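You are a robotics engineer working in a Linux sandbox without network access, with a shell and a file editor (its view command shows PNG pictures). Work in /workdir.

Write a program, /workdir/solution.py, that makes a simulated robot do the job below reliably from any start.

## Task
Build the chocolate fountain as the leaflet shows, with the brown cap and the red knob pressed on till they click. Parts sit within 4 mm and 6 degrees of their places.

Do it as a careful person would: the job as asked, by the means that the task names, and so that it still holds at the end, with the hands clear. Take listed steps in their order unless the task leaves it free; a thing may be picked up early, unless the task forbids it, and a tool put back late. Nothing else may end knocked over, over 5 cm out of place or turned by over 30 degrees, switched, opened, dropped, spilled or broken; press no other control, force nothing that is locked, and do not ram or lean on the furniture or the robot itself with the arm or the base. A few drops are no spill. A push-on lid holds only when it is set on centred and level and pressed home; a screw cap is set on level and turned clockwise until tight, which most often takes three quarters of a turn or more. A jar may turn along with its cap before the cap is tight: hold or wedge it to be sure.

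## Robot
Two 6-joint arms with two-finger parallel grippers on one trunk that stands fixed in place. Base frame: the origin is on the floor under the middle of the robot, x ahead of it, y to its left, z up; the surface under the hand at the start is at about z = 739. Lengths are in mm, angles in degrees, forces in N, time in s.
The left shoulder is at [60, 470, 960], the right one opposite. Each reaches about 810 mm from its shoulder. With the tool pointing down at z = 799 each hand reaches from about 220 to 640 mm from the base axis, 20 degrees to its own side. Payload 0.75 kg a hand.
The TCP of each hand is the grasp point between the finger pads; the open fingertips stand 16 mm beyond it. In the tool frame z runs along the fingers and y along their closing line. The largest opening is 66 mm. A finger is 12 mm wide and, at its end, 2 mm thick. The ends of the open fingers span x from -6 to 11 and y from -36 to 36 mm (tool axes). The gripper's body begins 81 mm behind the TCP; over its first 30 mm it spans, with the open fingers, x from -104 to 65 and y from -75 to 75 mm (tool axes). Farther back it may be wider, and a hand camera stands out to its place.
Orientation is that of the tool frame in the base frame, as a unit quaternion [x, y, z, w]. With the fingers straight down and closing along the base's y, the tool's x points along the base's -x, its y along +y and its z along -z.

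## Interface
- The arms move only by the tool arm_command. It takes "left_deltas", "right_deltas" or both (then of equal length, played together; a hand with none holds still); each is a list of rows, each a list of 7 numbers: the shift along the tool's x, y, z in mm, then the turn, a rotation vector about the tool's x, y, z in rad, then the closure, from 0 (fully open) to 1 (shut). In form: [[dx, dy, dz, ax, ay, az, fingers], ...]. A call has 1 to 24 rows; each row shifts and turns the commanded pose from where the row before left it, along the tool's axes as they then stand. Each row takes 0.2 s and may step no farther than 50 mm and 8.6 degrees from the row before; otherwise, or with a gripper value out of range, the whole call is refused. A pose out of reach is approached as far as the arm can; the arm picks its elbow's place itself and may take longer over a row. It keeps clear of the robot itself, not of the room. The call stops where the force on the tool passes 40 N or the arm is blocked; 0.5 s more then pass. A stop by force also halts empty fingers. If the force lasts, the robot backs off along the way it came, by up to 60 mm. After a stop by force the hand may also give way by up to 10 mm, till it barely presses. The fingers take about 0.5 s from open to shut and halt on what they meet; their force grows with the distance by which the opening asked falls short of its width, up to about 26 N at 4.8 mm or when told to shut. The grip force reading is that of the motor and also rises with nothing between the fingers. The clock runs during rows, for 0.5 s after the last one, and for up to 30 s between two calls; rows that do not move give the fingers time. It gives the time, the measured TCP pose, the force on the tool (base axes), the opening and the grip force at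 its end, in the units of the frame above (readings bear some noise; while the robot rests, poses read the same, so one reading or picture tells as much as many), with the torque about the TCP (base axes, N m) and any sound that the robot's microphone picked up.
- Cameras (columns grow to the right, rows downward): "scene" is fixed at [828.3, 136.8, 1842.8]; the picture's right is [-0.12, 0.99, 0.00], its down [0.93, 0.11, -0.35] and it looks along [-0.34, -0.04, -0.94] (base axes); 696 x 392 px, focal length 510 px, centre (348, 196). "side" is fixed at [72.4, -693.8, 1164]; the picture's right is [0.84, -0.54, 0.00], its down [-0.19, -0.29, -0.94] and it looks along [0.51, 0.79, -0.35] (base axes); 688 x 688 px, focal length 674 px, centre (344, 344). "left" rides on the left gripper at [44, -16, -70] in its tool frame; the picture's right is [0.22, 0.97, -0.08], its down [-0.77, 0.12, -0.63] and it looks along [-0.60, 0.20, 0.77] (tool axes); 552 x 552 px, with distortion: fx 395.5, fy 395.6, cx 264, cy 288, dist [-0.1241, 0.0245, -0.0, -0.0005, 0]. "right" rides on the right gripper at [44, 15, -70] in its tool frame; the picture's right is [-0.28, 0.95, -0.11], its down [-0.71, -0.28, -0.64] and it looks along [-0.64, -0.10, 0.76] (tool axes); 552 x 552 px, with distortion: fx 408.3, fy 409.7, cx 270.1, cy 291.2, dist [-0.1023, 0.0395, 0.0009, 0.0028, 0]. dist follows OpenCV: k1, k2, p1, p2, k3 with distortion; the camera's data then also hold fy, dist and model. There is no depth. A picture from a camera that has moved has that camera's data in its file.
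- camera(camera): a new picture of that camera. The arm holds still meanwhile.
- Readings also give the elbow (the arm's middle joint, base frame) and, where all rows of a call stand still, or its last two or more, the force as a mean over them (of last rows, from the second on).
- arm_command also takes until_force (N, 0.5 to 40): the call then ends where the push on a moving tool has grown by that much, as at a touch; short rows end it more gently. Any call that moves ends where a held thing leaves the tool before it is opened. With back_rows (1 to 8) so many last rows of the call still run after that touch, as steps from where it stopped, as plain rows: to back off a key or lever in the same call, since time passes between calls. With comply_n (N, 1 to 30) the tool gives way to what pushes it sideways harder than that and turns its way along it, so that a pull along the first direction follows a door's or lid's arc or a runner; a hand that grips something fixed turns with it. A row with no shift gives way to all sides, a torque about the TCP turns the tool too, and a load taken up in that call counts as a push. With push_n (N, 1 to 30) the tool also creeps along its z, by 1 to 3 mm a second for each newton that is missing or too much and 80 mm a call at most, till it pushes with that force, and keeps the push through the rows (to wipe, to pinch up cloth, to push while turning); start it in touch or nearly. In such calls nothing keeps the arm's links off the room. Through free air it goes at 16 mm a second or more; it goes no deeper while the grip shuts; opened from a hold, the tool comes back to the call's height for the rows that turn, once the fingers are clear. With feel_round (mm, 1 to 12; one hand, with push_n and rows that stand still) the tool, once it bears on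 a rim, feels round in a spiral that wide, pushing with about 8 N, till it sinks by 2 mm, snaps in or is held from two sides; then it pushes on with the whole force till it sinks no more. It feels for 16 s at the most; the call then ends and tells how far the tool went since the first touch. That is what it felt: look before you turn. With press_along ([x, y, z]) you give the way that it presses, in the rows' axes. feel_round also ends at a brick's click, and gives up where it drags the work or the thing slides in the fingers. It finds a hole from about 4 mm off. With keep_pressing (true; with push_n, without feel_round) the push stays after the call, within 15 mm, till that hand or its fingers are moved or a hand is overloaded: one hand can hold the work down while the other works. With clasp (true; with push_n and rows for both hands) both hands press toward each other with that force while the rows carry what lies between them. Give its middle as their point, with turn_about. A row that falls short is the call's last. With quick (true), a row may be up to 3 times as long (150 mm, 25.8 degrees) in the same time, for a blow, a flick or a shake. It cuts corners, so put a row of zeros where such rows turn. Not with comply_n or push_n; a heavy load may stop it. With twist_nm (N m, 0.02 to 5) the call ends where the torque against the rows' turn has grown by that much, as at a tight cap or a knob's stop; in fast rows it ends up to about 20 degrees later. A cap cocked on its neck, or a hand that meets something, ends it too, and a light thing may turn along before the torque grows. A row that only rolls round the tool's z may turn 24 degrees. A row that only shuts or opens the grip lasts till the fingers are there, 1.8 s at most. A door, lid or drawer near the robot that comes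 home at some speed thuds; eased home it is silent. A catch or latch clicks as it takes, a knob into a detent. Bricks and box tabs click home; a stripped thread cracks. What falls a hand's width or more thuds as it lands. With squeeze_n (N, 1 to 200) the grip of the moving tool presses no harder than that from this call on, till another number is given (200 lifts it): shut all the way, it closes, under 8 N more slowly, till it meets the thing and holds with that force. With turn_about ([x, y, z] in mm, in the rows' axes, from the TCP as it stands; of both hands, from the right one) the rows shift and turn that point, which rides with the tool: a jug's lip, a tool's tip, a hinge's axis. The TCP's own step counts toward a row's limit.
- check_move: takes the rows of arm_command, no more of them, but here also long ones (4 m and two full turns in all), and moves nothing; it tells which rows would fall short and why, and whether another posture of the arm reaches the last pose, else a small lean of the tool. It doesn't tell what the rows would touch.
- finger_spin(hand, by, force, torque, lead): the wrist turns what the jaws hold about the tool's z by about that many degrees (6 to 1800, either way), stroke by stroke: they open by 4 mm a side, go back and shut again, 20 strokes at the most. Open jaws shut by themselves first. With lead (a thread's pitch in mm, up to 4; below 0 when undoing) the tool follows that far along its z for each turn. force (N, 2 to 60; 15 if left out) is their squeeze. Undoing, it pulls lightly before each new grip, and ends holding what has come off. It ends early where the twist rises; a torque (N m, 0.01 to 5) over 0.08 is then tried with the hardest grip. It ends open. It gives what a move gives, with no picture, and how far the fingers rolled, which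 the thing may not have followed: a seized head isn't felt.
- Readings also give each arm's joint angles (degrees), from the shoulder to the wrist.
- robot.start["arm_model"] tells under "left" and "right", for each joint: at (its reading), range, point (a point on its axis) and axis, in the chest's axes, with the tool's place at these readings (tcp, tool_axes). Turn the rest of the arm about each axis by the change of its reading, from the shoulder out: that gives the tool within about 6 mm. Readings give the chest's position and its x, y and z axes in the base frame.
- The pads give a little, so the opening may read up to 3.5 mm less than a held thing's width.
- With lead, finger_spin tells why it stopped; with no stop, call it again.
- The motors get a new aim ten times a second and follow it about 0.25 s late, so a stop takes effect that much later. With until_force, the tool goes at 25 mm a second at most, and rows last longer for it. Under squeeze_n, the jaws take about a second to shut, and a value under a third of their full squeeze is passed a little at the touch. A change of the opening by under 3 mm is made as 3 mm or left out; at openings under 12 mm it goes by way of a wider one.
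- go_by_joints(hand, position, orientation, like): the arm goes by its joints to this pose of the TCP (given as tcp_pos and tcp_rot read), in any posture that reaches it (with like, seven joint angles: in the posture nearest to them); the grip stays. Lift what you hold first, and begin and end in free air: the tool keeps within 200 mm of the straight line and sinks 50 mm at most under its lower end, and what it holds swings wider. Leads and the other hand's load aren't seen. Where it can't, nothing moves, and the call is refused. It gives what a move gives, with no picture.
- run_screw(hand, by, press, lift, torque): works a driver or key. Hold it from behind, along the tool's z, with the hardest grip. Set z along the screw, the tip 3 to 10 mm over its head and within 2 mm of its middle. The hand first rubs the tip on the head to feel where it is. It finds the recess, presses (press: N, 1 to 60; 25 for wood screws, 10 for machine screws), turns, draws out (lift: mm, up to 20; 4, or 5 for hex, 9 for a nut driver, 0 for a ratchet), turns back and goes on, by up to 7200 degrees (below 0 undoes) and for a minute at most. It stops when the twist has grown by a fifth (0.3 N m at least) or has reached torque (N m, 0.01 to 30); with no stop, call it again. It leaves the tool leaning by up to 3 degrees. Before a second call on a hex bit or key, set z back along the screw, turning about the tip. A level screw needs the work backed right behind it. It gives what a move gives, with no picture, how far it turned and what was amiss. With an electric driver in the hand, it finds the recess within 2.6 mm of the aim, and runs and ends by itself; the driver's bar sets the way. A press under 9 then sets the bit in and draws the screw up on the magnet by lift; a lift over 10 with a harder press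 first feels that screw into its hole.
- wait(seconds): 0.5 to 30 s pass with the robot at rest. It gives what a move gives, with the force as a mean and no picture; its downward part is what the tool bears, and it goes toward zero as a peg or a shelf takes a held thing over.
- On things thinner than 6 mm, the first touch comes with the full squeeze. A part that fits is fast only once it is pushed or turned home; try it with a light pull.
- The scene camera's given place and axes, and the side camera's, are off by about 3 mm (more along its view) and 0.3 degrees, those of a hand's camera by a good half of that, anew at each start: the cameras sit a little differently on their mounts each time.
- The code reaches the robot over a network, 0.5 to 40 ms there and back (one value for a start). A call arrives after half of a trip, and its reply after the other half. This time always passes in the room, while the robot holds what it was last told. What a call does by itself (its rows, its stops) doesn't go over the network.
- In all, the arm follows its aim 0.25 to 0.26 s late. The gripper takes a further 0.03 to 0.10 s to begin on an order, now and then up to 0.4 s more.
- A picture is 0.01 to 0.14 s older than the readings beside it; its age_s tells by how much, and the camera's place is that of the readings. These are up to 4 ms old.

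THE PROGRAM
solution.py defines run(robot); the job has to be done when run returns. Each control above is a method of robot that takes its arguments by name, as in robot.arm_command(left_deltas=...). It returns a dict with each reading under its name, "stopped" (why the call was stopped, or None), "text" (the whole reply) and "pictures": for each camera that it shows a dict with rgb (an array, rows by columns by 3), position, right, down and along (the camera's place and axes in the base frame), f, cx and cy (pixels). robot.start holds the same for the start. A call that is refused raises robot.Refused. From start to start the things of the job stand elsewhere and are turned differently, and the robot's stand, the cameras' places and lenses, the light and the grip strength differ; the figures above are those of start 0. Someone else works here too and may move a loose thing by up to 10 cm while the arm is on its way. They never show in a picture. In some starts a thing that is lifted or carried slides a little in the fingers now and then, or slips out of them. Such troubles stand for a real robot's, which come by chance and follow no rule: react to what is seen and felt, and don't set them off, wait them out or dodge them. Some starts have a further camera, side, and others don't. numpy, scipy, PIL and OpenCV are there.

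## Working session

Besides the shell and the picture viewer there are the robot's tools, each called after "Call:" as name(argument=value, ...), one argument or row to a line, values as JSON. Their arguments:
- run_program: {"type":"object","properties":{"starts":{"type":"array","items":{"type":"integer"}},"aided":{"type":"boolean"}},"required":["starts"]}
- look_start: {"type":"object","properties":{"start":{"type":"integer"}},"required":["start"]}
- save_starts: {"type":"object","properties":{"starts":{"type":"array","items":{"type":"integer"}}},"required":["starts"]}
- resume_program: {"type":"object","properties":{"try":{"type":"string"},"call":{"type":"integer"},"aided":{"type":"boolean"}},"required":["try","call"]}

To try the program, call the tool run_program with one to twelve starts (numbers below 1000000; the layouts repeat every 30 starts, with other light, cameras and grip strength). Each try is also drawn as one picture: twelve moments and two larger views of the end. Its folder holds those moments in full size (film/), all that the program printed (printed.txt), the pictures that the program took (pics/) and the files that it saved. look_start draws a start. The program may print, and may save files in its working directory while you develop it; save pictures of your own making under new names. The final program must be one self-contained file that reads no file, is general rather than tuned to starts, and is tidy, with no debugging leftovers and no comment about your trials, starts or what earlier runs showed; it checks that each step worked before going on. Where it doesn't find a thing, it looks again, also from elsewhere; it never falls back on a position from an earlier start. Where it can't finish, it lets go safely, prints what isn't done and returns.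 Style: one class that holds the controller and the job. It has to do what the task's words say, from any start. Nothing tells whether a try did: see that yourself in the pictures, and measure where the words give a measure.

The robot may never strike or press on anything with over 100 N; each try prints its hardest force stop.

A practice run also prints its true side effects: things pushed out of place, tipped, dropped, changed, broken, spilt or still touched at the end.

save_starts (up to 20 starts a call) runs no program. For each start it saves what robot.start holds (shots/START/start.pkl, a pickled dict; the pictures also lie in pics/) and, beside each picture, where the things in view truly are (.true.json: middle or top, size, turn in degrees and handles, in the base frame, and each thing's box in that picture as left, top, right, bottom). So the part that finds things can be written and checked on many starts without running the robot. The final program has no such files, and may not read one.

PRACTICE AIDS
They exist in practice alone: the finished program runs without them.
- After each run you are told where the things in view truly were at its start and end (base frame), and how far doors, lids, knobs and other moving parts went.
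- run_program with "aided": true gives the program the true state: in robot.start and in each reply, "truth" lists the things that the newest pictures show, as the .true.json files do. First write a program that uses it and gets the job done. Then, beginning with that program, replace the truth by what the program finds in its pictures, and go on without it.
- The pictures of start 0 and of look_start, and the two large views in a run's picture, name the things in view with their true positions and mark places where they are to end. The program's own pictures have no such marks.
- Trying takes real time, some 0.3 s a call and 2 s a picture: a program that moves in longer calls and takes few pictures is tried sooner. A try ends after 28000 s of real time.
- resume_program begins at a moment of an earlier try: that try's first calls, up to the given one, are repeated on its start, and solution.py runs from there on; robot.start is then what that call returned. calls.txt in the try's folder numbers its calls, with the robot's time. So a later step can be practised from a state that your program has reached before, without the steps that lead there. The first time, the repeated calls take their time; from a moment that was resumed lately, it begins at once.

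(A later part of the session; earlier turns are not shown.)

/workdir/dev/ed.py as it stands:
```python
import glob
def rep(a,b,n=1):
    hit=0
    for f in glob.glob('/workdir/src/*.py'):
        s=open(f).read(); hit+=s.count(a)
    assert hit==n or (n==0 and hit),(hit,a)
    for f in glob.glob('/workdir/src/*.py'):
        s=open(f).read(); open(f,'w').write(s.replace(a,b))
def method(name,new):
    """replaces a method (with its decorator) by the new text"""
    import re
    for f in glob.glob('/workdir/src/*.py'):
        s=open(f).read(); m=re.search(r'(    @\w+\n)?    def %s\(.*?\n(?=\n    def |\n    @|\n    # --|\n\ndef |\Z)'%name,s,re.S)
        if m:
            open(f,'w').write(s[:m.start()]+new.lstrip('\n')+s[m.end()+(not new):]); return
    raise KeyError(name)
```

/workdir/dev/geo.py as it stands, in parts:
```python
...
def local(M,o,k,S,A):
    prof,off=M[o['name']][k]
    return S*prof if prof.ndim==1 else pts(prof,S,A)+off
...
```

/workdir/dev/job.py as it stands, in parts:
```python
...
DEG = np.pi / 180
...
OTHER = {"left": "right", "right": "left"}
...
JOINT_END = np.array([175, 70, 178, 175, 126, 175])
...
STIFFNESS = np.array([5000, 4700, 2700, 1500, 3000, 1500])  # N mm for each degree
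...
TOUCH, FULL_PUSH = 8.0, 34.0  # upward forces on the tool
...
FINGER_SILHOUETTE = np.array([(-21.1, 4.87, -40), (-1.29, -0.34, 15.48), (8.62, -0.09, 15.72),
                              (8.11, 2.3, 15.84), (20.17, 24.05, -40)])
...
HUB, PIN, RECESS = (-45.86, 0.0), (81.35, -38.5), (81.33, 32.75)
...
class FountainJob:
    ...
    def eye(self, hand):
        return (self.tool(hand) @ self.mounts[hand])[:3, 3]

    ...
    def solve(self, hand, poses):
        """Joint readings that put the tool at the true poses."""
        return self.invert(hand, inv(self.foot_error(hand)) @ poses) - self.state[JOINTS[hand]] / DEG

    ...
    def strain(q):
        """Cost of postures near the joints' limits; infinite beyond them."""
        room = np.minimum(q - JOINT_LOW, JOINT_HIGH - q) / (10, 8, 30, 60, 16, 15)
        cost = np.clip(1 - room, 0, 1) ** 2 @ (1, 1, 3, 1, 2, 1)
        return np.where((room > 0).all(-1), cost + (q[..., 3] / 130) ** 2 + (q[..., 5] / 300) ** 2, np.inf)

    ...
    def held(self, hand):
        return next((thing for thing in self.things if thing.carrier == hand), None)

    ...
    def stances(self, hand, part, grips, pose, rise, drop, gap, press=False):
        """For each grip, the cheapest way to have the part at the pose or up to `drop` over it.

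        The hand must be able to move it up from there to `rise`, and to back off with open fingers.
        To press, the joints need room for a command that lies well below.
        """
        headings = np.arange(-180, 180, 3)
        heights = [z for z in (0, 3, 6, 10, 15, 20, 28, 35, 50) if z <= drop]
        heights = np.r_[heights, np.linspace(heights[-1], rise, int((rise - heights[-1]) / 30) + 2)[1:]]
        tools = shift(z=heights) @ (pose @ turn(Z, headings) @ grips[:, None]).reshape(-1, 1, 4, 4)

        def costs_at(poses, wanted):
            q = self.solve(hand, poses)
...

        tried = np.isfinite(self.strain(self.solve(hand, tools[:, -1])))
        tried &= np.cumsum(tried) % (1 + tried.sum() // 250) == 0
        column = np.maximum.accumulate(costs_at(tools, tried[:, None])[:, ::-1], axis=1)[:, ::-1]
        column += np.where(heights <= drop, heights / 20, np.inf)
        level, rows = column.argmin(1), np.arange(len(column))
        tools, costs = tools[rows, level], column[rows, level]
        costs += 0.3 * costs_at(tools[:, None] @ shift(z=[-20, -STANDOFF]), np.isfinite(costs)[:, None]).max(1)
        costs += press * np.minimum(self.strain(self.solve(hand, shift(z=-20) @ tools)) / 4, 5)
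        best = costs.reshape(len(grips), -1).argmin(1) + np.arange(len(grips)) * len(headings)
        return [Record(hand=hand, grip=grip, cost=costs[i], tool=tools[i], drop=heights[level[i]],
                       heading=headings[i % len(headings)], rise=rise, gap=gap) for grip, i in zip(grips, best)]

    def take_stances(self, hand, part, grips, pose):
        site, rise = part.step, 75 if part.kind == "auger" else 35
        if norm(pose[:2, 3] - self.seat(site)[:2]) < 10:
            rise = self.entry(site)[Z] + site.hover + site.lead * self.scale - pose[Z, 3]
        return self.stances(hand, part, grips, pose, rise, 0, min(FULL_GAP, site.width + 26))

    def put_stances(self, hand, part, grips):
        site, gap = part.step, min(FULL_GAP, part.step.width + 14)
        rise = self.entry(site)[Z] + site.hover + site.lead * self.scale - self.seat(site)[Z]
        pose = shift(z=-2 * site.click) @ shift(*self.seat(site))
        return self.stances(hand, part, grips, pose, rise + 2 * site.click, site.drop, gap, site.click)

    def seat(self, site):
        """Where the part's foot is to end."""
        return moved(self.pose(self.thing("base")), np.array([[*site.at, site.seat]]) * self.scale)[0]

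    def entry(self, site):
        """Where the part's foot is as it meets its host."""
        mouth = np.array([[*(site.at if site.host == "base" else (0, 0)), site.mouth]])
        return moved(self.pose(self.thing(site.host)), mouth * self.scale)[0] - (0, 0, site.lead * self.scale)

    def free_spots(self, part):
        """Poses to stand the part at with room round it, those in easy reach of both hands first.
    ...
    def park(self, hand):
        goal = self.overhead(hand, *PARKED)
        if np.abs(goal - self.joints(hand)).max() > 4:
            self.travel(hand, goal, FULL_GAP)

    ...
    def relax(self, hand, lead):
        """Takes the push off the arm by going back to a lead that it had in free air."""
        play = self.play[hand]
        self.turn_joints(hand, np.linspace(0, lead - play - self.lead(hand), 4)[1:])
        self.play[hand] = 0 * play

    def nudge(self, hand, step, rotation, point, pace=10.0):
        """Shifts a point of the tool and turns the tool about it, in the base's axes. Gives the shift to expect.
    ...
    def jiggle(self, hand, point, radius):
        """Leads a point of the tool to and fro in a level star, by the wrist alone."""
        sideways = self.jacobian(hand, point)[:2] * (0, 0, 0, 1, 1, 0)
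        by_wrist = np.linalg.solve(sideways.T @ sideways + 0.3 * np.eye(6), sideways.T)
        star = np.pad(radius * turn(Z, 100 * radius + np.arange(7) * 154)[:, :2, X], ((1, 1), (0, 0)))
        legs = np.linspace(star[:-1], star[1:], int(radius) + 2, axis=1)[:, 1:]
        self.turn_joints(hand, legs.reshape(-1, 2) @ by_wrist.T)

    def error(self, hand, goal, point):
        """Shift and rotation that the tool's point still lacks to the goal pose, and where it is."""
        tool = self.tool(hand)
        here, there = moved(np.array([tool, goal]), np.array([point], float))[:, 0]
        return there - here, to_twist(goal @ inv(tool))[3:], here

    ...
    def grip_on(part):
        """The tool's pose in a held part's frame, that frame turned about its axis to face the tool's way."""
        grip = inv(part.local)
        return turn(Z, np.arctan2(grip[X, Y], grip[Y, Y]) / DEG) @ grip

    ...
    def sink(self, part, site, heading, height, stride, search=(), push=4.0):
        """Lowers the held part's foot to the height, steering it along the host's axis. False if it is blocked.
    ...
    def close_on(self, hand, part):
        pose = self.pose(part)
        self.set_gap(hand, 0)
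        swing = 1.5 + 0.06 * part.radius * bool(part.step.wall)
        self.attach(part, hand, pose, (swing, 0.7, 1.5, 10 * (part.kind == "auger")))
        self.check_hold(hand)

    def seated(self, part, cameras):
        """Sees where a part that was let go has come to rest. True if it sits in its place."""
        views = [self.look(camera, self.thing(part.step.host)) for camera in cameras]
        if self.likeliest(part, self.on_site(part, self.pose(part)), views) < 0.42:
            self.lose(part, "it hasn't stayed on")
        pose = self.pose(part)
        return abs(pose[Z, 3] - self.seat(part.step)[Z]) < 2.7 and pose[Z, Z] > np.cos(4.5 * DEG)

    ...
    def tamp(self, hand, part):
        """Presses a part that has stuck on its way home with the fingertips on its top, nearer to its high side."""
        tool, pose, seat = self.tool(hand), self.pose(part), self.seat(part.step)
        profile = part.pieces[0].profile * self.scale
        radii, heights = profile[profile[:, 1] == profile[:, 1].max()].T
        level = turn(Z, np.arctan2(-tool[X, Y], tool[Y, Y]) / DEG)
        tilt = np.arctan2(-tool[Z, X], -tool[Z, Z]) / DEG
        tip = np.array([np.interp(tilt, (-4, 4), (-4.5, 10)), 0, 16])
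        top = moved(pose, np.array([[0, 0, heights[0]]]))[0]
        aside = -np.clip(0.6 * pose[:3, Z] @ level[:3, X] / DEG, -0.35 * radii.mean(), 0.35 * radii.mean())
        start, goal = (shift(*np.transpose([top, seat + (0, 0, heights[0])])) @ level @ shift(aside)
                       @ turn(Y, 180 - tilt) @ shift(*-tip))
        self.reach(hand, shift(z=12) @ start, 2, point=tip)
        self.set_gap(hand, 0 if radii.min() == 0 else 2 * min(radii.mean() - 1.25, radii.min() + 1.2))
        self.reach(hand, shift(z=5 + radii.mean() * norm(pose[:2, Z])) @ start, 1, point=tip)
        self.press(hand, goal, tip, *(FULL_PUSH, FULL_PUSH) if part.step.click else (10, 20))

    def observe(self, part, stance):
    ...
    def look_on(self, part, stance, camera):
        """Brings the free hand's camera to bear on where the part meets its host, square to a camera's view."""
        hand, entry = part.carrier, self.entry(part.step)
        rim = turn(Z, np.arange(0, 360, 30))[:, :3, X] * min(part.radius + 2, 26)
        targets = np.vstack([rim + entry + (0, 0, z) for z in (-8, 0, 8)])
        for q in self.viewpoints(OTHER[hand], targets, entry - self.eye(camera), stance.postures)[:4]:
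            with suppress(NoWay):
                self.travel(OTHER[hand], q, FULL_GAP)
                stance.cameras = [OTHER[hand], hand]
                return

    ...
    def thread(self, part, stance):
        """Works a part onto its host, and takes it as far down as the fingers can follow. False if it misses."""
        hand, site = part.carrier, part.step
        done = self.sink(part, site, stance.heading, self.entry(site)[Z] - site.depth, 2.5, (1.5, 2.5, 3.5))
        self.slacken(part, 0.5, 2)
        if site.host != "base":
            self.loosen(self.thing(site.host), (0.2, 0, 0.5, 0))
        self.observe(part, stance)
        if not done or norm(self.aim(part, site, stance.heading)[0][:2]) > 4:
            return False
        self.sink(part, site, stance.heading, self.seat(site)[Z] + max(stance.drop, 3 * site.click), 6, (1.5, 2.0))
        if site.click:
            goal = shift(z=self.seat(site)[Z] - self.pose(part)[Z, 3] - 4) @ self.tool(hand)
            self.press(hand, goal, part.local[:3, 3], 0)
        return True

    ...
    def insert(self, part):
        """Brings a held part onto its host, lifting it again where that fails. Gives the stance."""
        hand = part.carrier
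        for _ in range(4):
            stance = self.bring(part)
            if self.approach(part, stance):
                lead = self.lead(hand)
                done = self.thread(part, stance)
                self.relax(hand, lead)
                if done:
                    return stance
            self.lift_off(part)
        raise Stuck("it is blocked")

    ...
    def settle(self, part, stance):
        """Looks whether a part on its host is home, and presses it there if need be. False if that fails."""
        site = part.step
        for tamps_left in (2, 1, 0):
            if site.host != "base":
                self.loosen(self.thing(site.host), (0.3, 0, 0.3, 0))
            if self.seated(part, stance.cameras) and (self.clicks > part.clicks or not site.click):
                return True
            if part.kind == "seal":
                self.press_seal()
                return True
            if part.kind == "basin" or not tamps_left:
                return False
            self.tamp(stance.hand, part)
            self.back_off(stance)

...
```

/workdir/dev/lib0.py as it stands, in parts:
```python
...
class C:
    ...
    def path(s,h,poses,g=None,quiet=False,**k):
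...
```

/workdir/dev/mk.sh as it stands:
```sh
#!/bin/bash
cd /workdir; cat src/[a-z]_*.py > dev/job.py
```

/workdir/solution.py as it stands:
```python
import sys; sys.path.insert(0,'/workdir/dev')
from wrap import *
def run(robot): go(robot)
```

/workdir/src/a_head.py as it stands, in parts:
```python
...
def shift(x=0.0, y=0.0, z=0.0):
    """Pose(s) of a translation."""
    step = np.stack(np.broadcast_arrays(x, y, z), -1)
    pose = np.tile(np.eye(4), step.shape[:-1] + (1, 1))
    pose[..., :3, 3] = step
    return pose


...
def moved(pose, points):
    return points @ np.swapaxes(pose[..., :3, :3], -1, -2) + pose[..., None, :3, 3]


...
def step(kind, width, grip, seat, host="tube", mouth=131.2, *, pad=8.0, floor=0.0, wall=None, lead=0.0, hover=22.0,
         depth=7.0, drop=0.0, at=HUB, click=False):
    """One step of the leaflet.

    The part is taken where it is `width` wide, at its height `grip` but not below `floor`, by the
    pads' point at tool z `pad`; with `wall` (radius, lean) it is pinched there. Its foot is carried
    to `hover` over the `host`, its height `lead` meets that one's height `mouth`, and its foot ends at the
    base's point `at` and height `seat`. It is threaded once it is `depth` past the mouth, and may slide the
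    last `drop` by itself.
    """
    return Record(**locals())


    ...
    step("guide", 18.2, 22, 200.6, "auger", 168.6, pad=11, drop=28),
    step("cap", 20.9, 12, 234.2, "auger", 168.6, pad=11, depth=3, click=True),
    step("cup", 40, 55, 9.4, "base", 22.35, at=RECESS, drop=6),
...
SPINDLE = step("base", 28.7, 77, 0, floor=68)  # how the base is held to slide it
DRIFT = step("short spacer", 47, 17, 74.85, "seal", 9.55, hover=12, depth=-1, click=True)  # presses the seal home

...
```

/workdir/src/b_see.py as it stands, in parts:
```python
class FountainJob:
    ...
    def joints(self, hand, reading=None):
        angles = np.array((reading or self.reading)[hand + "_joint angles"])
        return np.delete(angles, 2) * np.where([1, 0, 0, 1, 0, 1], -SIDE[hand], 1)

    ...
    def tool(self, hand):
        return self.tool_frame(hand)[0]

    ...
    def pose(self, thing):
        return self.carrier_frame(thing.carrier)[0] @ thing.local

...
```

```bash
cd /workdir; cp -r src tmp/src_ctx7; cat > tmp/e.py <<'E'
import sys; sys.path.insert(0,'dev')
from ed import *
rep("hand, entry = part.carrier, self.entry(part.step)","hand, entry = stance.hand, self.entry(part.step)")
rep("""        costs += press * np.minimum(self.strain(self.solve(hand, shift(z=-20) @ tools)) / 4, 5)
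""","""        if press:
            costs += 30 * np.clip((self.solve(hand, tools)[:, 1] - JOINT_END[1] + 8) / 6, 0, 1) ** 2
""")
rep("To press, the joints need room for a command that lies well below.","To press, the shoulder needs some degrees left before its end.")
rep("""        pose = self.pose(part)
        return abs(pose[Z, 3] - self.seat(part.step)[Z]) < 2.7 and pose[Z, Z] > np.cos(4.5 * DEG)
""","""        pose = self.pose(part)
        square = self.clicks > part.clicks if part.step.press else pose[Z, Z] > np.cos(4.5 * DEG)
        return square and abs(pose[Z, 3] - self.seat(part.step)[Z]) < 2.7
""")
rep("if self.seated(part, stance.cameras) and (self.clicks > part.clicks or not site.click):","if self.seated(part, stance.cameras):")
rep("""        hand = part.carrier
        self.park(OTHER[hand])
        for spot in [*wished, *self.free_spots(part)]:
            stance, = self.take_stances(hand, part, self.grip_on(part)[None], spot)
""","""        hand, grip = part.carrier, self.grip_on(part)
        on_fingertips = shift(z=max(0, 2 - moved(grip, FINGER_SILHOUETTE)[:, Z].min()))
        self.park(OTHER[hand])
        for spot in [*wished, *self.free_spots(part)]:
            stance, = self.take_stances(hand, part, grip[None], on_fingertips @ spot)
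""")
rep("at=HUB, click=False):","at=HUB, press=0.0):")
rep("""    last `drop` by itself.
""","""    last `drop` by itself, or is pushed home with a force of up to `press`.
""")
rep("depth=3, click=True)","depth=3, press=FULL_PUSH)",2)
rep("depth=-1, click=True)","depth=-1, press=21.0)")
rep("""        pose = shift(z=-2 * site.click) @ shift(*self.seat(site))
        return self.stances(hand, part, grips, pose, rise + 2 * site.click, site.drop, gap, site.click)
""","""        return self.stances(hand, part, grips, shift(*self.seat(site)), rise, site.drop, gap, site.press > 0)
""")
rep("""        self.sink(part, site, stance.heading, self.seat(site)[Z] + max(stance.drop, 3 * site.click), 6, (1.5, 2.0))
        if site.click:
            goal = shift(z=self.seat(site)[Z] - self.pose(part)[Z, 3] - 4) @ self.tool(hand)
            self.press(hand, goal, part.local[:3, 3], 0)
""","""        self.sink(part, site, stance.heading, self.seat(site)[Z] + (3 if site.press else stance.drop), 6, (1.5, 2.0))
        if site.press:
            goal = shift(z=self.seat(site)[Z] - self.pose(part)[Z, 3] - 4) @ self.tool(hand)
            self.press(hand, goal, part.local[:3, 3], 0, site.press)
""")
method('press','''
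    def press(self, hand, goal, point, force, limit, jiggling=False):
        """Pushes the tool's point straight down till it bears with that force at the goal, or something clicks.

        On the way there it pushes no harder than the limit, and it stops if a held part gives way in the fingers.
        """
        lead, clicks, gap, height = self.lead(hand), self.clicks, self.gap(hand), np.inf
        for _ in range(30):
            step, rotation, here = self.error(hand, goal, point)
            load = np.array(self.reading[hand + "_force"])
            if self.clicks > clicks or self.reading["stopped"] or norm(load) > FULL_PUSH + 1:
                break
            at_end = (self.joints(hand) + self.lead(hand) > JOINT_END - 0.2).any()
            slipping = self.held(hand) and self.gap(hand) < gap - 1
            if at_end or slipping or load[Z] > (force if step[Z] > -1.5 else limit):
                break
            jacobian = self.jacobian(hand, here)
            give = jacobian @ (jacobian[Z] / DEG / STIFFNESS) if load[Z] > 7 else np.eye(6)[Z]
            self.nudge(hand, step * (0.7, 0.7, 0) - 3 * give[:3], 0.5 * rotation - 3 * give[3:], here, 2)
            if jiggling and load[Z] > 10 and here[Z] > height - 0.7:
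                self.jiggle(hand, here, 1.2)
            height = here[Z]
        self.relax(hand, lead)
''')
rep("""        self.press(hand, goal, tip, *(FULL_PUSH, FULL_PUSH) if part.step.click else (10, 20))
""","""        self.press(hand, goal, tip, part.step.press or 10, part.step.press or 20, jiggling=not part.step.press)
""")
E
python3 tmp/e.py; grep -n "\.click\b" src/*.py; dev/mk.sh; cat src/c_find.py
```

```text
    # ------------------------------------------------------------ finding things

    def prepare(self, views):
        """Lays each view's edges out on level planes, and notes which cells of the table it shows."""
        cells = np.stack(np.meshgrid(*(np.arange(5, 2 * n, 10) for n in GRID_SHAPE), [20], indexing="ij"), -1)
        cells = cells[:, :, 0] + np.r_[GRID_CORNER, self.table]
        for view in views:
            self.place_view(view)
            view.screens = self.screens(view)
            along = np.c_[-np.sin(view.edge_angles), np.cos(view.edge_angles)]
            rays, beside = self.rays(view, view.edge_pixels), self.rays(view, view.edge_pixels + along)
            fingers = [screen for screen in view.screens if screen.thing is None]
            kept = (unit(rays)[:, Z] < -0.3) & self.unhidden(rays @ view.pose[:3, :3] * 130, fingers)
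            view.slopes = rays[kept, :2] / -rays[kept, 2:]
            view.steps = beside[kept, :2] / -beside[kept, 2:] - view.slopes
            view.weights = norm(view.steps, axis=1) * np.minimum(1, view.edge_strength[kept] / (5 * view.grain))
            seen = moved(inv(view.pose), cells.reshape(-1, 3))
            shown = self.in_frame(view, self.pixels(view, seen))
            shown[shown] = self.unhidden(seen[shown], view.screens)
            view.cover = shown.reshape(cells.shape[:2]).astype(np.float32)

    def propose(self, kind, views, count, blur=1.0):
        """Places on the table that the edges' votes for the thing's circles favour."""
        votes = np.zeros(np.prod(GRID_SHAPE))
        for view, (radius, height) in product(views, np.array(LOOKS[kind].circles) * self.scale):
            drop = view.pose[Z, 3] - self.table - height
            edges, along = view.pose[:2, 3] + view.slopes * drop, unit(view.steps)
            for sign, slide in product((-1, 1), LOOKS[kind].slides):
                centres = edges + along[:, ::-1] * (sign, -sign) * radius + along * slide
                cells = np.rint((centres - GRID_CORNER) / 2).astype(int)
                inside = ((cells >= 0) & (cells < GRID_SHAPE)).all(1)
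                np.add.at(votes, np.ravel_multi_index(cells[inside].T, GRID_SHAPE),
                          view.weights[inside] * drop / radius)
        cover = cv2.resize(sum(view.cover for view in views), GRID_SHAPE[::-1])
        votes = votes.reshape(GRID_SHAPE)
        votes = (cv2.GaussianBlur(votes, (0, 0), blur) - cv2.GaussianBlur(votes, (0, 0), 4 * blur))
        votes *= (cover > 0.3) / (cover + 1.5)
        peaks = np.argwhere((votes == cv2.dilate(votes, np.ones((7, 7)))) & (votes > 0))
        places = peaks[np.argsort(-votes[tuple(peaks.T)])] * 2.0 + GRID_CORNER
        for thing in self.things:
            if thing.carrier is None:
                columns = shift(*places.T[..., None], self.table + np.arange(3, 30, 4))[..., :3, 3]
                places = places[self.distance(thing, moved(inv(self.pose(thing)), columns)).min(1) > 6]
        return places[:count]

    @staticmethod
    def square(reach):
        return np.array(list(product(np.linspace(-reach, reach, 9), np.linspace(-reach, reach, 9), [0])))

    def sliding_fit(self, view, outline, relative, slides, tolerance):
        """How well an outline fits the view's edges after each of the shifts along its thing's axes."""
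        pixels, normals, flow = self.draw(view, outline, relative)
        return self.edge_fit(view, pixels + np.moveaxis(flow[..., :3] @ slides.T, -1, 0), normals, tolerance).mean(1)

    def fit_on_table(self, thing, views, reach=4.0, tolerance=1.2):
        """Slides a thing to where its outline fits all views best, and scores it."""
        slides, pose = self.square(reach), self.pose(thing)
        total, weight = np.full(len(slides), 0.1), 0.5
        for view in views:
            relative = inv(view.pose) @ pose
            outline = self.outline(view, thing, relative, view.screens)
            if outline:
                total += outline.share * self.sliding_fit(view, outline, relative, slides @ pose[:3, :3], tolerance)
                weight += outline.share
        thing.local = shift(*slides[total.argmax()]) @ thing.local
        thing.score = total.max() / weight
        return thing.score

    def colour(self, thing, views):
        """Brightness and redness of a thing against the table round it."""
        profile = thing.pieces[0].profile
        spots = np.array([(26, thing.height)]) if profile is None else (profile[1:] + profile[:-1]) / 2
        circle = turn(Z, np.arange(0, 360, 15))
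        ratios = []
        for view in views:
            relative = inv(view.pose) @ self.pose(thing)
            own = moved(circle, np.insert(spots, 1, 0, 1)).reshape(-1, 3)
            own = own[~self.piece_hides(thing.pieces[0], own, inv(relative)[:3, 3] / self.scale)]
            middle = moved(self.pose(thing), thing.middle[None])[0]
            around = circle[:, :3, X] * (thing.bound + 12) + (*middle[:2], self.table)
            colours = []
            for seen in (moved(relative, own * self.scale), moved(inv(view.pose), around)):
                pixels = self.pixels(view, seen)
                column, row = np.rint(pixels[self.in_frame(view, pixels) & self.unhidden(seen, view.screens)]).T
                if len(row) > 10:
                    colours.append(np.median(view.rgb[row.astype(int), column.astype(int)], axis=0) + 4.0)
            if len(colours) == 2:
                ratios.append(colours[0] / colours[1])
        if not ratios:
            return np.full(2, np.nan)
        red, green, blue = np.median(ratios, axis=0)
        return np.array([(red + green + blue) / 3, 2 * red / (green + blue)])

    def candidates(self, kind, views, count):
        """Upright things of this kind that the views may show, with their scores."""
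        looks, found = LOOKS[kind], []
        for place in self.propose(kind, views, count, 2.0 if looks.yaws else 1.0):
            things = [self.new_thing(kind, shift(*place) @ turn(Z, yaw) @ shift(*-np.array(looks.centre)))
                      for yaw in looks.yaws or [0]]
            found.append(max(things, key=lambda thing: self.fit_on_table(thing, views, 6.0, 2.5)))
            self.fit_on_table(found[-1], views, 2.0, 2.5 if looks.yaws else 1.2)
        return found

    def find_leaflet(self, views):
        """The leaflet with its stand, as a wedge behind the plane that its print lies in; or None."""
        sift, features, points = cv2.SIFT_create(800), [], [np.empty((0, 3))]
        for view in views:
            keys, codes = sift.detectAndCompute(cv2.cvtColor(view.rgb, cv2.COLOR_RGB2GRAY), None)
            if len(keys) > 10:
                features.append((view.pose[:3, 3], unit(self.rays(view, np.array([key.pt for key in keys]))), codes))
        for (eye, rays, codes), (other_eye, other_rays, other_codes) in combinations(features, 2):
            baseline = other_eye - eye
            if 60 < norm(baseline) < 330:
                pairs = [(best.queryIdx, best.trainIdx) for best, second in
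                         cv2.BFMatcher().knnMatch(codes, other_codes, k=2) if best.distance < 0.8 * second.distance]
                first, second = np.array(pairs, int).reshape(-1, 2).T
                across = np.cross(rays[first], other_rays[second])
                depth = (np.cross(baseline, other_rays[second]) * across).sum(1) / (across ** 2).sum(1)
                met = (np.abs(unit(across) @ baseline) < 2) & (depth > 100) & (depth < 800)
                points.append((eye - (0, 0, self.table) + depth[:, None] * rays[first])[met])
        points = np.vstack(points)
        points = points[points[:, Z] > 15]
        if len(points) < 150:
            return None
        triples = points[np.random.default_rng(0).integers(len(points), size=(3, 400))]
        normals = unit(np.cross(triples[1] - triples[0], triples[2] - triples[0]))
        on_plane = (np.abs(points @ normals.T - (triples[0] * normals).sum(1)) < 3) & (np.abs(normals[:, X]) > 0.5)
        points = points[on_plane[:, on_plane.sum(0).argmax()]]
        if len(points) < 100:
            return None
        normal = np.linalg.svd(points - points.mean(0), full_matrices=False)[2][2]
        frame = turn(Z, np.arctan(normal[Y] / normal[X]) / DEG)
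        slope = np.tan(np.arcsin(abs(normal[Z])))
        x, y, z = moved(inv(frame), points).T
        dense = np.sort(y[(np.abs(y - y[:, None]) < 15).sum(1) > 8])
        sheet = max(np.split(dense, np.flatnonzero(np.diff(dense) > 90) + 1), key=len)
        if len(sheet) < 60:
            return None
        right, left = np.percentile(sheet, (0.3, 99.7)) + (-22, 28)
        sides, height = (right - left, 0), max(0.68 * (left - right), np.percentile(z, 99) + 30)
        wedge = convex(*product((0, 300), sides, (0,)), *product((slope * height, 220), sides, (height,)))
        return self.new_thing("leaflet", frame @ shift(np.median(x - slope * z), left), [wedge])

    def find(self, kind, views):
        """The best candidate of this kind on a place that no other thing takes, or None."""
        found = []
        others = [(thing, inv(self.pose(thing))) for thing in self.things]
        for thing in self.candidates(kind, views, 16):
            if thing.score < 0.45:
                continue
            inside = (turn(Z, np.arange(0, 360, 15))[:, None, :3, X] * np.linspace(0, thing.radius - 4, 20)[:, None])
            inside = moved(self.pose(thing), np.vstack([inside.reshape(-1, 3) + (0, 0, z) for z in (3, 8, 20)]))
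            if all(self.distance(other, moved(inverse, inside)).min() > 0.5 for other, inverse in others):
                colour, (low, high) = self.colour(thing, views), LOOKS[kind].colour.T
                thing.score -= np.nan_to_num(np.abs(colour - np.clip(colour, low, high)).sum(), nan=0.2)
                found.append(thing)
        return max((thing for thing in found if thing.score > 0.45), key=lambda thing: thing.score, default=None)

    def thing(self, kind):
        return next(thing for thing in self.things if thing.kind == kind)

    def picture(self, camera):
        return self.make_view(camera, self.robot.camera(camera=camera)["pictures"][camera], self.reading)

    def study_all(self, views):
        for view in views:
            self.study(view, [thing for thing in self.things if thing.kind in LOOKS])
        self.prepare(views)

    def find_base(self, overviews, views):
        """Takes as the base the first candidate that the hands' views bear out."""
        state, cov = self.state, self.cov
        for source in overviews + views:
            self.state, self.cov, self.things = state, cov, []
            self.prepare([source])
            base = max(self.candidates("base", [source], 4), key=lambda thing: thing.score, default=None)
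            if base is None or base.score < 0.4:
                continue
            self.state = state.copy()
            for spread in ((15, 0, 0, 3), (8, 0, 0, 2)):
                self.cov, self.things, matches = cov.copy(), [], []
                self.adopt(base, spread)
                self.prepare(views)
                outlines = [self.outline(view, base, inv(view.pose) @ self.pose(base), view.screens) for view in views]
                for i in np.argsort([-outline.share if outline else 0 for outline in outlines]):
                    matches += filter(None, self.study(views[i], [base]))
            if len(matches) > 2 and np.mean([match.score for match in matches]) > 0.55:
                return
        raise Stuck("the base is not to be seen")

    def map_table(self, overviews, views):
        """Finds every thing of the job, and calibrates the arms on them. Gives the kinds not found."""
        for view in views[::3]:
            self.calibrate_mount(view)
        self.find_base(overviews, views)
        self.prepare(views)
        missing = []
        for kind in list(LOOKS)[1:]:
            for _ in range(max(1, sum(entry.kind == kind for entry in STEPS))):
                thing = self.find(kind, views)
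                if thing:
                    self.adopt(thing, (4, 0, 0, 4 * (kind == "block")))
                else:
                    missing.append(kind)
            if kind == "knob":
                self.study_all(views)
                leaflet = self.find_leaflet(views)
                if leaflet:
                    self.adopt(leaflet, (0, 0, 0, 0))
                else:
                    missing.append("leaflet")
        self.study_all(views)
        return missing

    def add_clutter(self, place, radius):
        post = lathe((0, 0), (radius, 0), (radius, CLUTTER_HEIGHT), (0, CLUTTER_HEIGHT), vague=True)
        self.adopt(self.new_thing("clutter", shift(*place[:2]), [post]), (0, 0, 0, 0))

    def find_clutter(self, views):
        """Maps other people's things near the job's, as posts over the patches where no view shows a bare table."""
        cells = np.stack(np.meshgrid(np.arange(200, 950, 5), np.arange(-850, 850, 5), [self.table + 12]), -1)
        shape, cells = cells.shape[:2], cells.reshape(-1, 3)
        shown, bare = np.zeros(len(cells)), np.zeros(len(cells), bool)
        for view in views:
            plain = np.ones(view.rgb.shape[:2], np.uint8)
            plain[tuple(view.edge_pixels[view.edge_strength > 4 * view.grain].astype(int).T[::-1])] = 0
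            seen = moved(inv(view.pose), cells)
            pixels = self.pixels(view, seen)
            kept = self.in_frame(view, pixels)
            kept[kept] = self.unhidden(seen[kept], view.screens)
            room = cv2.distanceTransform(plain, cv2.DIST_L2, 3)[tuple(np.rint(pixels[kept]).astype(int).T[::-1])]
            shown += kept
            bare[kept] |= room * seen[kept, Z] / view.focal[0] > 9
        taken = ((shown > 1) & ~bare).astype(np.uint8).reshape(shape)
        patches = cv2.distanceTransform(taken, cv2.DIST_L2, 5).ravel() * 5
        apart = np.full(len(cells), np.inf)
        for thing in self.things:
            local = moved(inv(self.pose(thing)), cells)
            patches[self.distance(thing, local) < np.minimum(patches, 35)] = 0
            if thing.kind in LOOKS:
                apart = np.minimum(apart, norm(local, axis=1) - thing.radius)
        patches[(apart < 20) | (apart > 210)] = 0
        while patches.max() > 23:
            middle, radius = cells[patches.argmax()], min(40, patches.max() - 3)
            patches[norm(cells - middle, axis=1) < 1.2 * radius] = 0
            self.add_clutter(middle, radius)

    def in_block(self):
        """Guesses (carrier, pose, spread) at how the auger stands in its block."""
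        block = self.thing("block")
        return [(block, pose, (1, 0.3, 1, 15)) for pose in self.pose(block) @ shift(z=6) @ turn(Z, range(0, 360, 45))]

    def on_site(self, part, pose):
        """Guesses at where a part has come to rest that was let go at this pose over its seat."""
        base, seat, spin = self.thing("base"), self.seat(part.step), 20 * (part.kind == "auger")
        home, way = upright(pose, *seat), pose[Z, 3] - seat[Z]
        return [(base, home, (1.2, 1.5, 1.5, spin)), (base, pose, (1.5, 2, 5, spin)),
                (base, shift(z=way / 2) @ home, (1.2, 1 + way / 3, 4, spin)),
                (base, shift(*self.entry(part.step) - seat) @ home, (2, 3, 5, spin))]

    def whereabouts(self, thing, views):
        """Guesses at where a lost thing is."""
        last, guesses = thing.last_seen, []
        with self.supposing([(thing, OFF_THE_MAP)]):
            self.prepare(views)
            if thing.kind == "base":
                turned = upright(last, 0, 0, self.table) @ turn(Z, range(-30, 31, 15)) @ inv(shift(*HUB))
                poses = [pose for place in self.propose("base", views, 3, 2.0) for pose in shift(*place) @ turned]
                return [(None, last, (15, 0, 0, 5))] + [(None, pose, (6, 0, 0, 7)) for pose in poses]
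            if thing.kind == "auger":
                guesses = self.in_block()
            elif found := self.find(thing.kind, views):
                guesses = [(None, self.pose(found), (4, 0, 0, 4 * (thing.kind == "block")))]
        if thing in self.parts and norm(last[:2, 3] - self.seat(thing.step)[:2]) < 30:
            guesses += self.on_site(thing, last)
        return guesses

    def likeliest(self, thing, guesses, views):
        """Settles on the guess that the views bear out best, and gives its score."""
        before = self.snapshot()

        def try_out(guess):
            self.restore(before)
            self.attach(thing, *guess)
            matches = [match for view in views for match in self.study(view, [thing]) if match]
            return sum(match.score * match.share for match in matches) / (0.05 + sum(match.share for match in matches))

        return try_out(max(guesses, key=try_out))

    def is_gone(self, thing, view):
        """Whether the view shows the thing's place on the table without it."""
        relative = inv(view.pose) @ self.pose(thing)
        outline = self.outline(view, thing, relative, view.screens)
        if outline is None or outline.share < (0.12 if thing.kind == "base" else 0.4) or outline.mm_per_px > 1.2:
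            return False
        return self.sliding_fit(view, outline, relative, self.square(3), 1.5).max() < 0.3

    def survey(self):
        """Looks over the whole table, if need be a second time from other places."""
        for hand in HANDS:
            self.mounts[hand] = inv(self.read_pose(hand)) @ self.picture(hand).given
        for hand in sorted(HANDS, key=lambda hand: -SIDE[hand] * self.tool(hand)[Y, 3]):
            self.park(hand)
        overviews = [self.picture(camera) for camera in ("scene", "side") if camera in self.robot.start["pictures"]]
        views, state, cov = [], self.state, self.cov
        for ahead, aside in ((0, 0), (45, 60)):
            for hand in HANDS:
                for x, y, tilt in SURVEY:
                    self.travel(hand, self.overhead(hand, x + ahead, y + aside, tilt + ahead / 5))
                    views.append(self.picture(hand))
            self.state, self.cov, self.things = state.copy(), cov.copy(), []
            try:
                missing = self.map_table(overviews, views)
            except Stuck:
                self.state, self.cov, self.things, missing = state, cov, [], ["base"]
            if not missing:
                break
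        else:
            raise Failed("not found: " + ", ".join(missing))
        self.adopt(self.new_thing("auger", OFF_THE_MAP), (0, 0, 0, 0))
        self.likeliest(self.thing("auger"), self.in_block(), views)
        self.prepare(views)
        self.find_clutter(views)
        free = list(self.things)
        for entry in STEPS:
            self.parts.append(free.pop([thing.kind for thing in free].index(entry.kind)))
            self.parts[-1].step = entry
        self.thing("base").step = SPINDLE
        feet = [self.pose(part)[:2, 3] + 0.65 * part.radius * turn(Z, range(0, 360, 30))[:, :2, X] for part in self.parts]
        self.table_sides = ConvexHull(np.vstack(feet)).equations
```

```bash
cd /workdir; dev/mk.sh; cp dev/job.py solution.py; python3 -c "import solution"; wc solution.py
```

```text
  2067  12760 109858 solution.py
```

Call:
run_program(
  starts=[43,45],
  aided=false,
)

```text
start 43: the program ran to its end; ended at 1075 s after 892 calls; force stops 0; side effects: none; picture: runs/036_start43/film.png
truly, at the start (base frame, mm): fountain base middle [542.0, -5.0, 790.0], turned -113.0 degrees; fountain basin middle [482.0, 256.0, 762.0], turned -120.0 degrees; shaft seal middle [447.0, 533.0, 750.0], turned -149.0 degrees; tower tube middle [657.0, 193.0, 811.0], turned -179.0 degrees; long spacer middle [372.0, -18.0, 762.0], turned 145.0 degrees; large tier middle [607.0, -250.0, 759.0], turned -84.0 degrees; short spacer middle [396.0, 431.0, 757.0], turned -130.0 degrees; medium tier middle [411.0, -219.0, 759.0], turned -132.0 degrees; short spacer middle [561.0, 426.0, 757.0], turned 98.0 degrees; small tier middle [550.0, -401.0, 759.0], turned -164.0 degrees; tower crown middle [389.0, -401.0, 758.0], turned -159.0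 degrees; white auger middle [711.0, 342.0, 836.0], turned 76.0 degrees; auger guide middle [597.0, 513.0, 760.0], turned -124.0 degrees; skewer cup middle [739.0, -335.0, 779.0], turned 38.0 degrees; auger cap middle [349.0, -146.0, 755.0], turned -54.0 degrees; switch knob middle [425.0, 58.0, 754.0], turned -21.0 degrees
truly, at the end (base frame, mm): fountain base middle [542.0, -5.0, 790.0], turned -113.0 degrees; fountain basin middle [560.0, 38.0, 824.0], turned 166.0 degrees; shaft seal middle [560.0, 37.0, 816.0], turned 33.0 degrees; tower tube middle [559.0, 37.0, 887.0], turned 161.0 degrees; long spacer middle [559.0, 36.0, 842.0], turned -155.0 degrees; large tier middle [560.0, 37.0, 858.0], turned -23.0 degrees; short spacer middle [559.0, 36.0, 921.0], turned -52.0 degrees; medium tier middle [560.0, 36.0, 895.0], turned 108.0 degrees; short spacer middle [560.0, 37.0, 884.0], turned -19.0 degrees; small tier middle [559.0, 36.0, 933.0], turned 148.0 degrees; tower crown middle [560.0, 36.0, 959.0], turned -27.0 degrees; white auger middle [560.0, 38.0, 906.0], turned 27.0 degrees; auger guide middle [560.0, 38.0, 962.0], turned 113.0 degrees; skewer cup middle [539.0, -95.0, 789.0], turned 58.0 degrees; auger cap middle [560.0, 38.0, 992.0], turned -12.0 degrees; switch knob middle [474.0, -66.0, 777.0], turned -17.0 degrees
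The short spacer: the short spacer is not where it was.

start 45: the program ran to its end; ended at 1082 s after 914 calls; force stops 0; side effects: none; picture: runs/036_start45/film.png
truly, at the start (base frame, mm): fountain base middle [465.0, -46.0, 780.0], turned -97.0 degrees; fountain basin middle [409.0, 215.0, 752.0], turned 4.0 degrees; shaft seal middle [396.0, 361.0, 740.0], turned 132.0 degrees; tower tube middle [584.0, 176.0, 801.0], turned 119.0 degrees; long spacer middle [404.0, 488.0, 752.0], turned 13.0 degrees; large tier middle [382.0, -296.0, 749.0], turned -102.0 degrees; short spacer middle [335.0, -164.0, 747.0], turned -153.0 degrees; medium tier middle [518.0, -256.0, 749.0], turned -131.0 degrees; short spacer middle [471.0, 398.0, 747.0], turned -1.0 degrees; small tier middle [687.0, -389.0, 749.0], turned -10.0 degrees; tower crown middle [334.0, -79.0, 748.0], turned -58.0 degrees; white auger middle [763.0, 257.0, 826.0], turned 31.0 degrees; auger guide middle [343.0, 57.0, 750.0], turned -150.0 degrees; skewer cup middle [531.0, -372.0, 769.0], turned -27.0 degrees; auger cap middle [627.0, 303.0, 745.0], turned 178.0 degrees; switch knob middle [361.0, -426.0, 743.0], turned 121.0 degrees
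truly, at the end (base frame, mm): fountain base middle [465.0, -46.0, 780.0], turned -97.0 degrees; fountain basin middle [470.0, 0.0, 814.0], turned -44.0 degrees; shaft seal middle [470.0, 0.0, 806.0], turned -47.0 degrees; tower tube middle [470.0, -1.0, 877.0], turned 96.0 degrees; long spacer middle [471.0, 0.0, 833.0], turned 107.0 degrees; large tier middle [470.0, -1.0, 848.0], turned 18.0 degrees; short spacer middle [470.0, 0.0, 874.0], turned -60.0 degrees; medium tier middle [470.0, 0.0, 885.0], turned -35.0 degrees; short spacer middle [469.0, 0.0, 912.0], turned 68.0 degrees; small tier middle [469.0, 0.0, 922.0], turned 32.0 degrees; tower crown middle [469.0, 0.0, 949.0], turned -76.0 degrees; white auger middle [471.0, -1.0, 896.0], turned 20.0 degrees; auger guide middle [470.0, -1.0, 952.0], turned -139.0 degrees; skewer cup middle [488.0, -131.0, 779.0], turned 14.0 degrees; auger cap middle [470.0, -1.0, 982.0], turned -149.0 degrees; switch knob middle [417.0, -124.0, 767.0], turned -78.0 degrees
The large tier: it is not between the fingers.
```

```bash
cd /workdir; cp dev/sol_wrap.py solution.py; cat solution.py; cat dev/sum.py
```

```text
import sys; sys.path.insert(0,'/workdir/dev')
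from wrap import *
def run(robot): go(robot)
import sys,glob,re
for a in sys.argv[1:]:
  for f in sorted(glob.glob('/workdir/runs/%s/log.txt'%(a.replace(':','_start') if ':' in a else a+'_*'))):
    n=0; out=f.split('/')[-2]+':'; kind=''
    for l in open(f):
        m=re.search(r'[#@](\d+)',l); n=int(m.group(1)) if m else n; l=re.sub(r' +',' ',l.strip())
        if l.startswith('INSTALL'): out+=' |%s@%d'%(''.join(w[:3] for w in l.split()[2:]),n)
        elif l.startswith('JIGGLE'): out+='J'
        elif l.startswith('TAMP'): out+='T'
        elif l.startswith('PRESS'): out+='P'
        elif l.startswith('-> sink False'): out+='b'
        elif l.startswith('-> seated False'): out+='?'
        elif l.startswith('-> thread False'): out+=' MISS'
        elif l.startswith('-> approach False'): out+=' SLID'
        elif l.startswith('-> reach False'): out+=' HELD@%d'%n
        elif l.startswith(('LOSE','INSPECT')): out+=' '+l[:24]
        elif l.startswith('DRIFT'): out+=' drift@%d'%n
        elif l.startswith('MOVED') and 'seal' not in l or re.match('STUCK in (take|put|set_down|locate|drift)',l): out+=' <%d %s>'%(n,l.replace('STUCK in ','')[:70])
        elif re.match('LOCATE|SET_DOWN|DRAW',l): out+=' %s@%d'%(l.split()[0].lower(),n)
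        elif 'stopped' in l: out+=' <%d %s>'%(n,l.split('hand): ')[-1][:26])
        elif 'heard' in l: out+='(%s)'%l.split('heard')[-1][1:12].strip()
        elif l.startswith('Traceback'): out+=' CRASH'
    print(re.sub(r' \|\w+@\d+J?J?b?(P\(snap\))?(?= \||$)','.',out))
```

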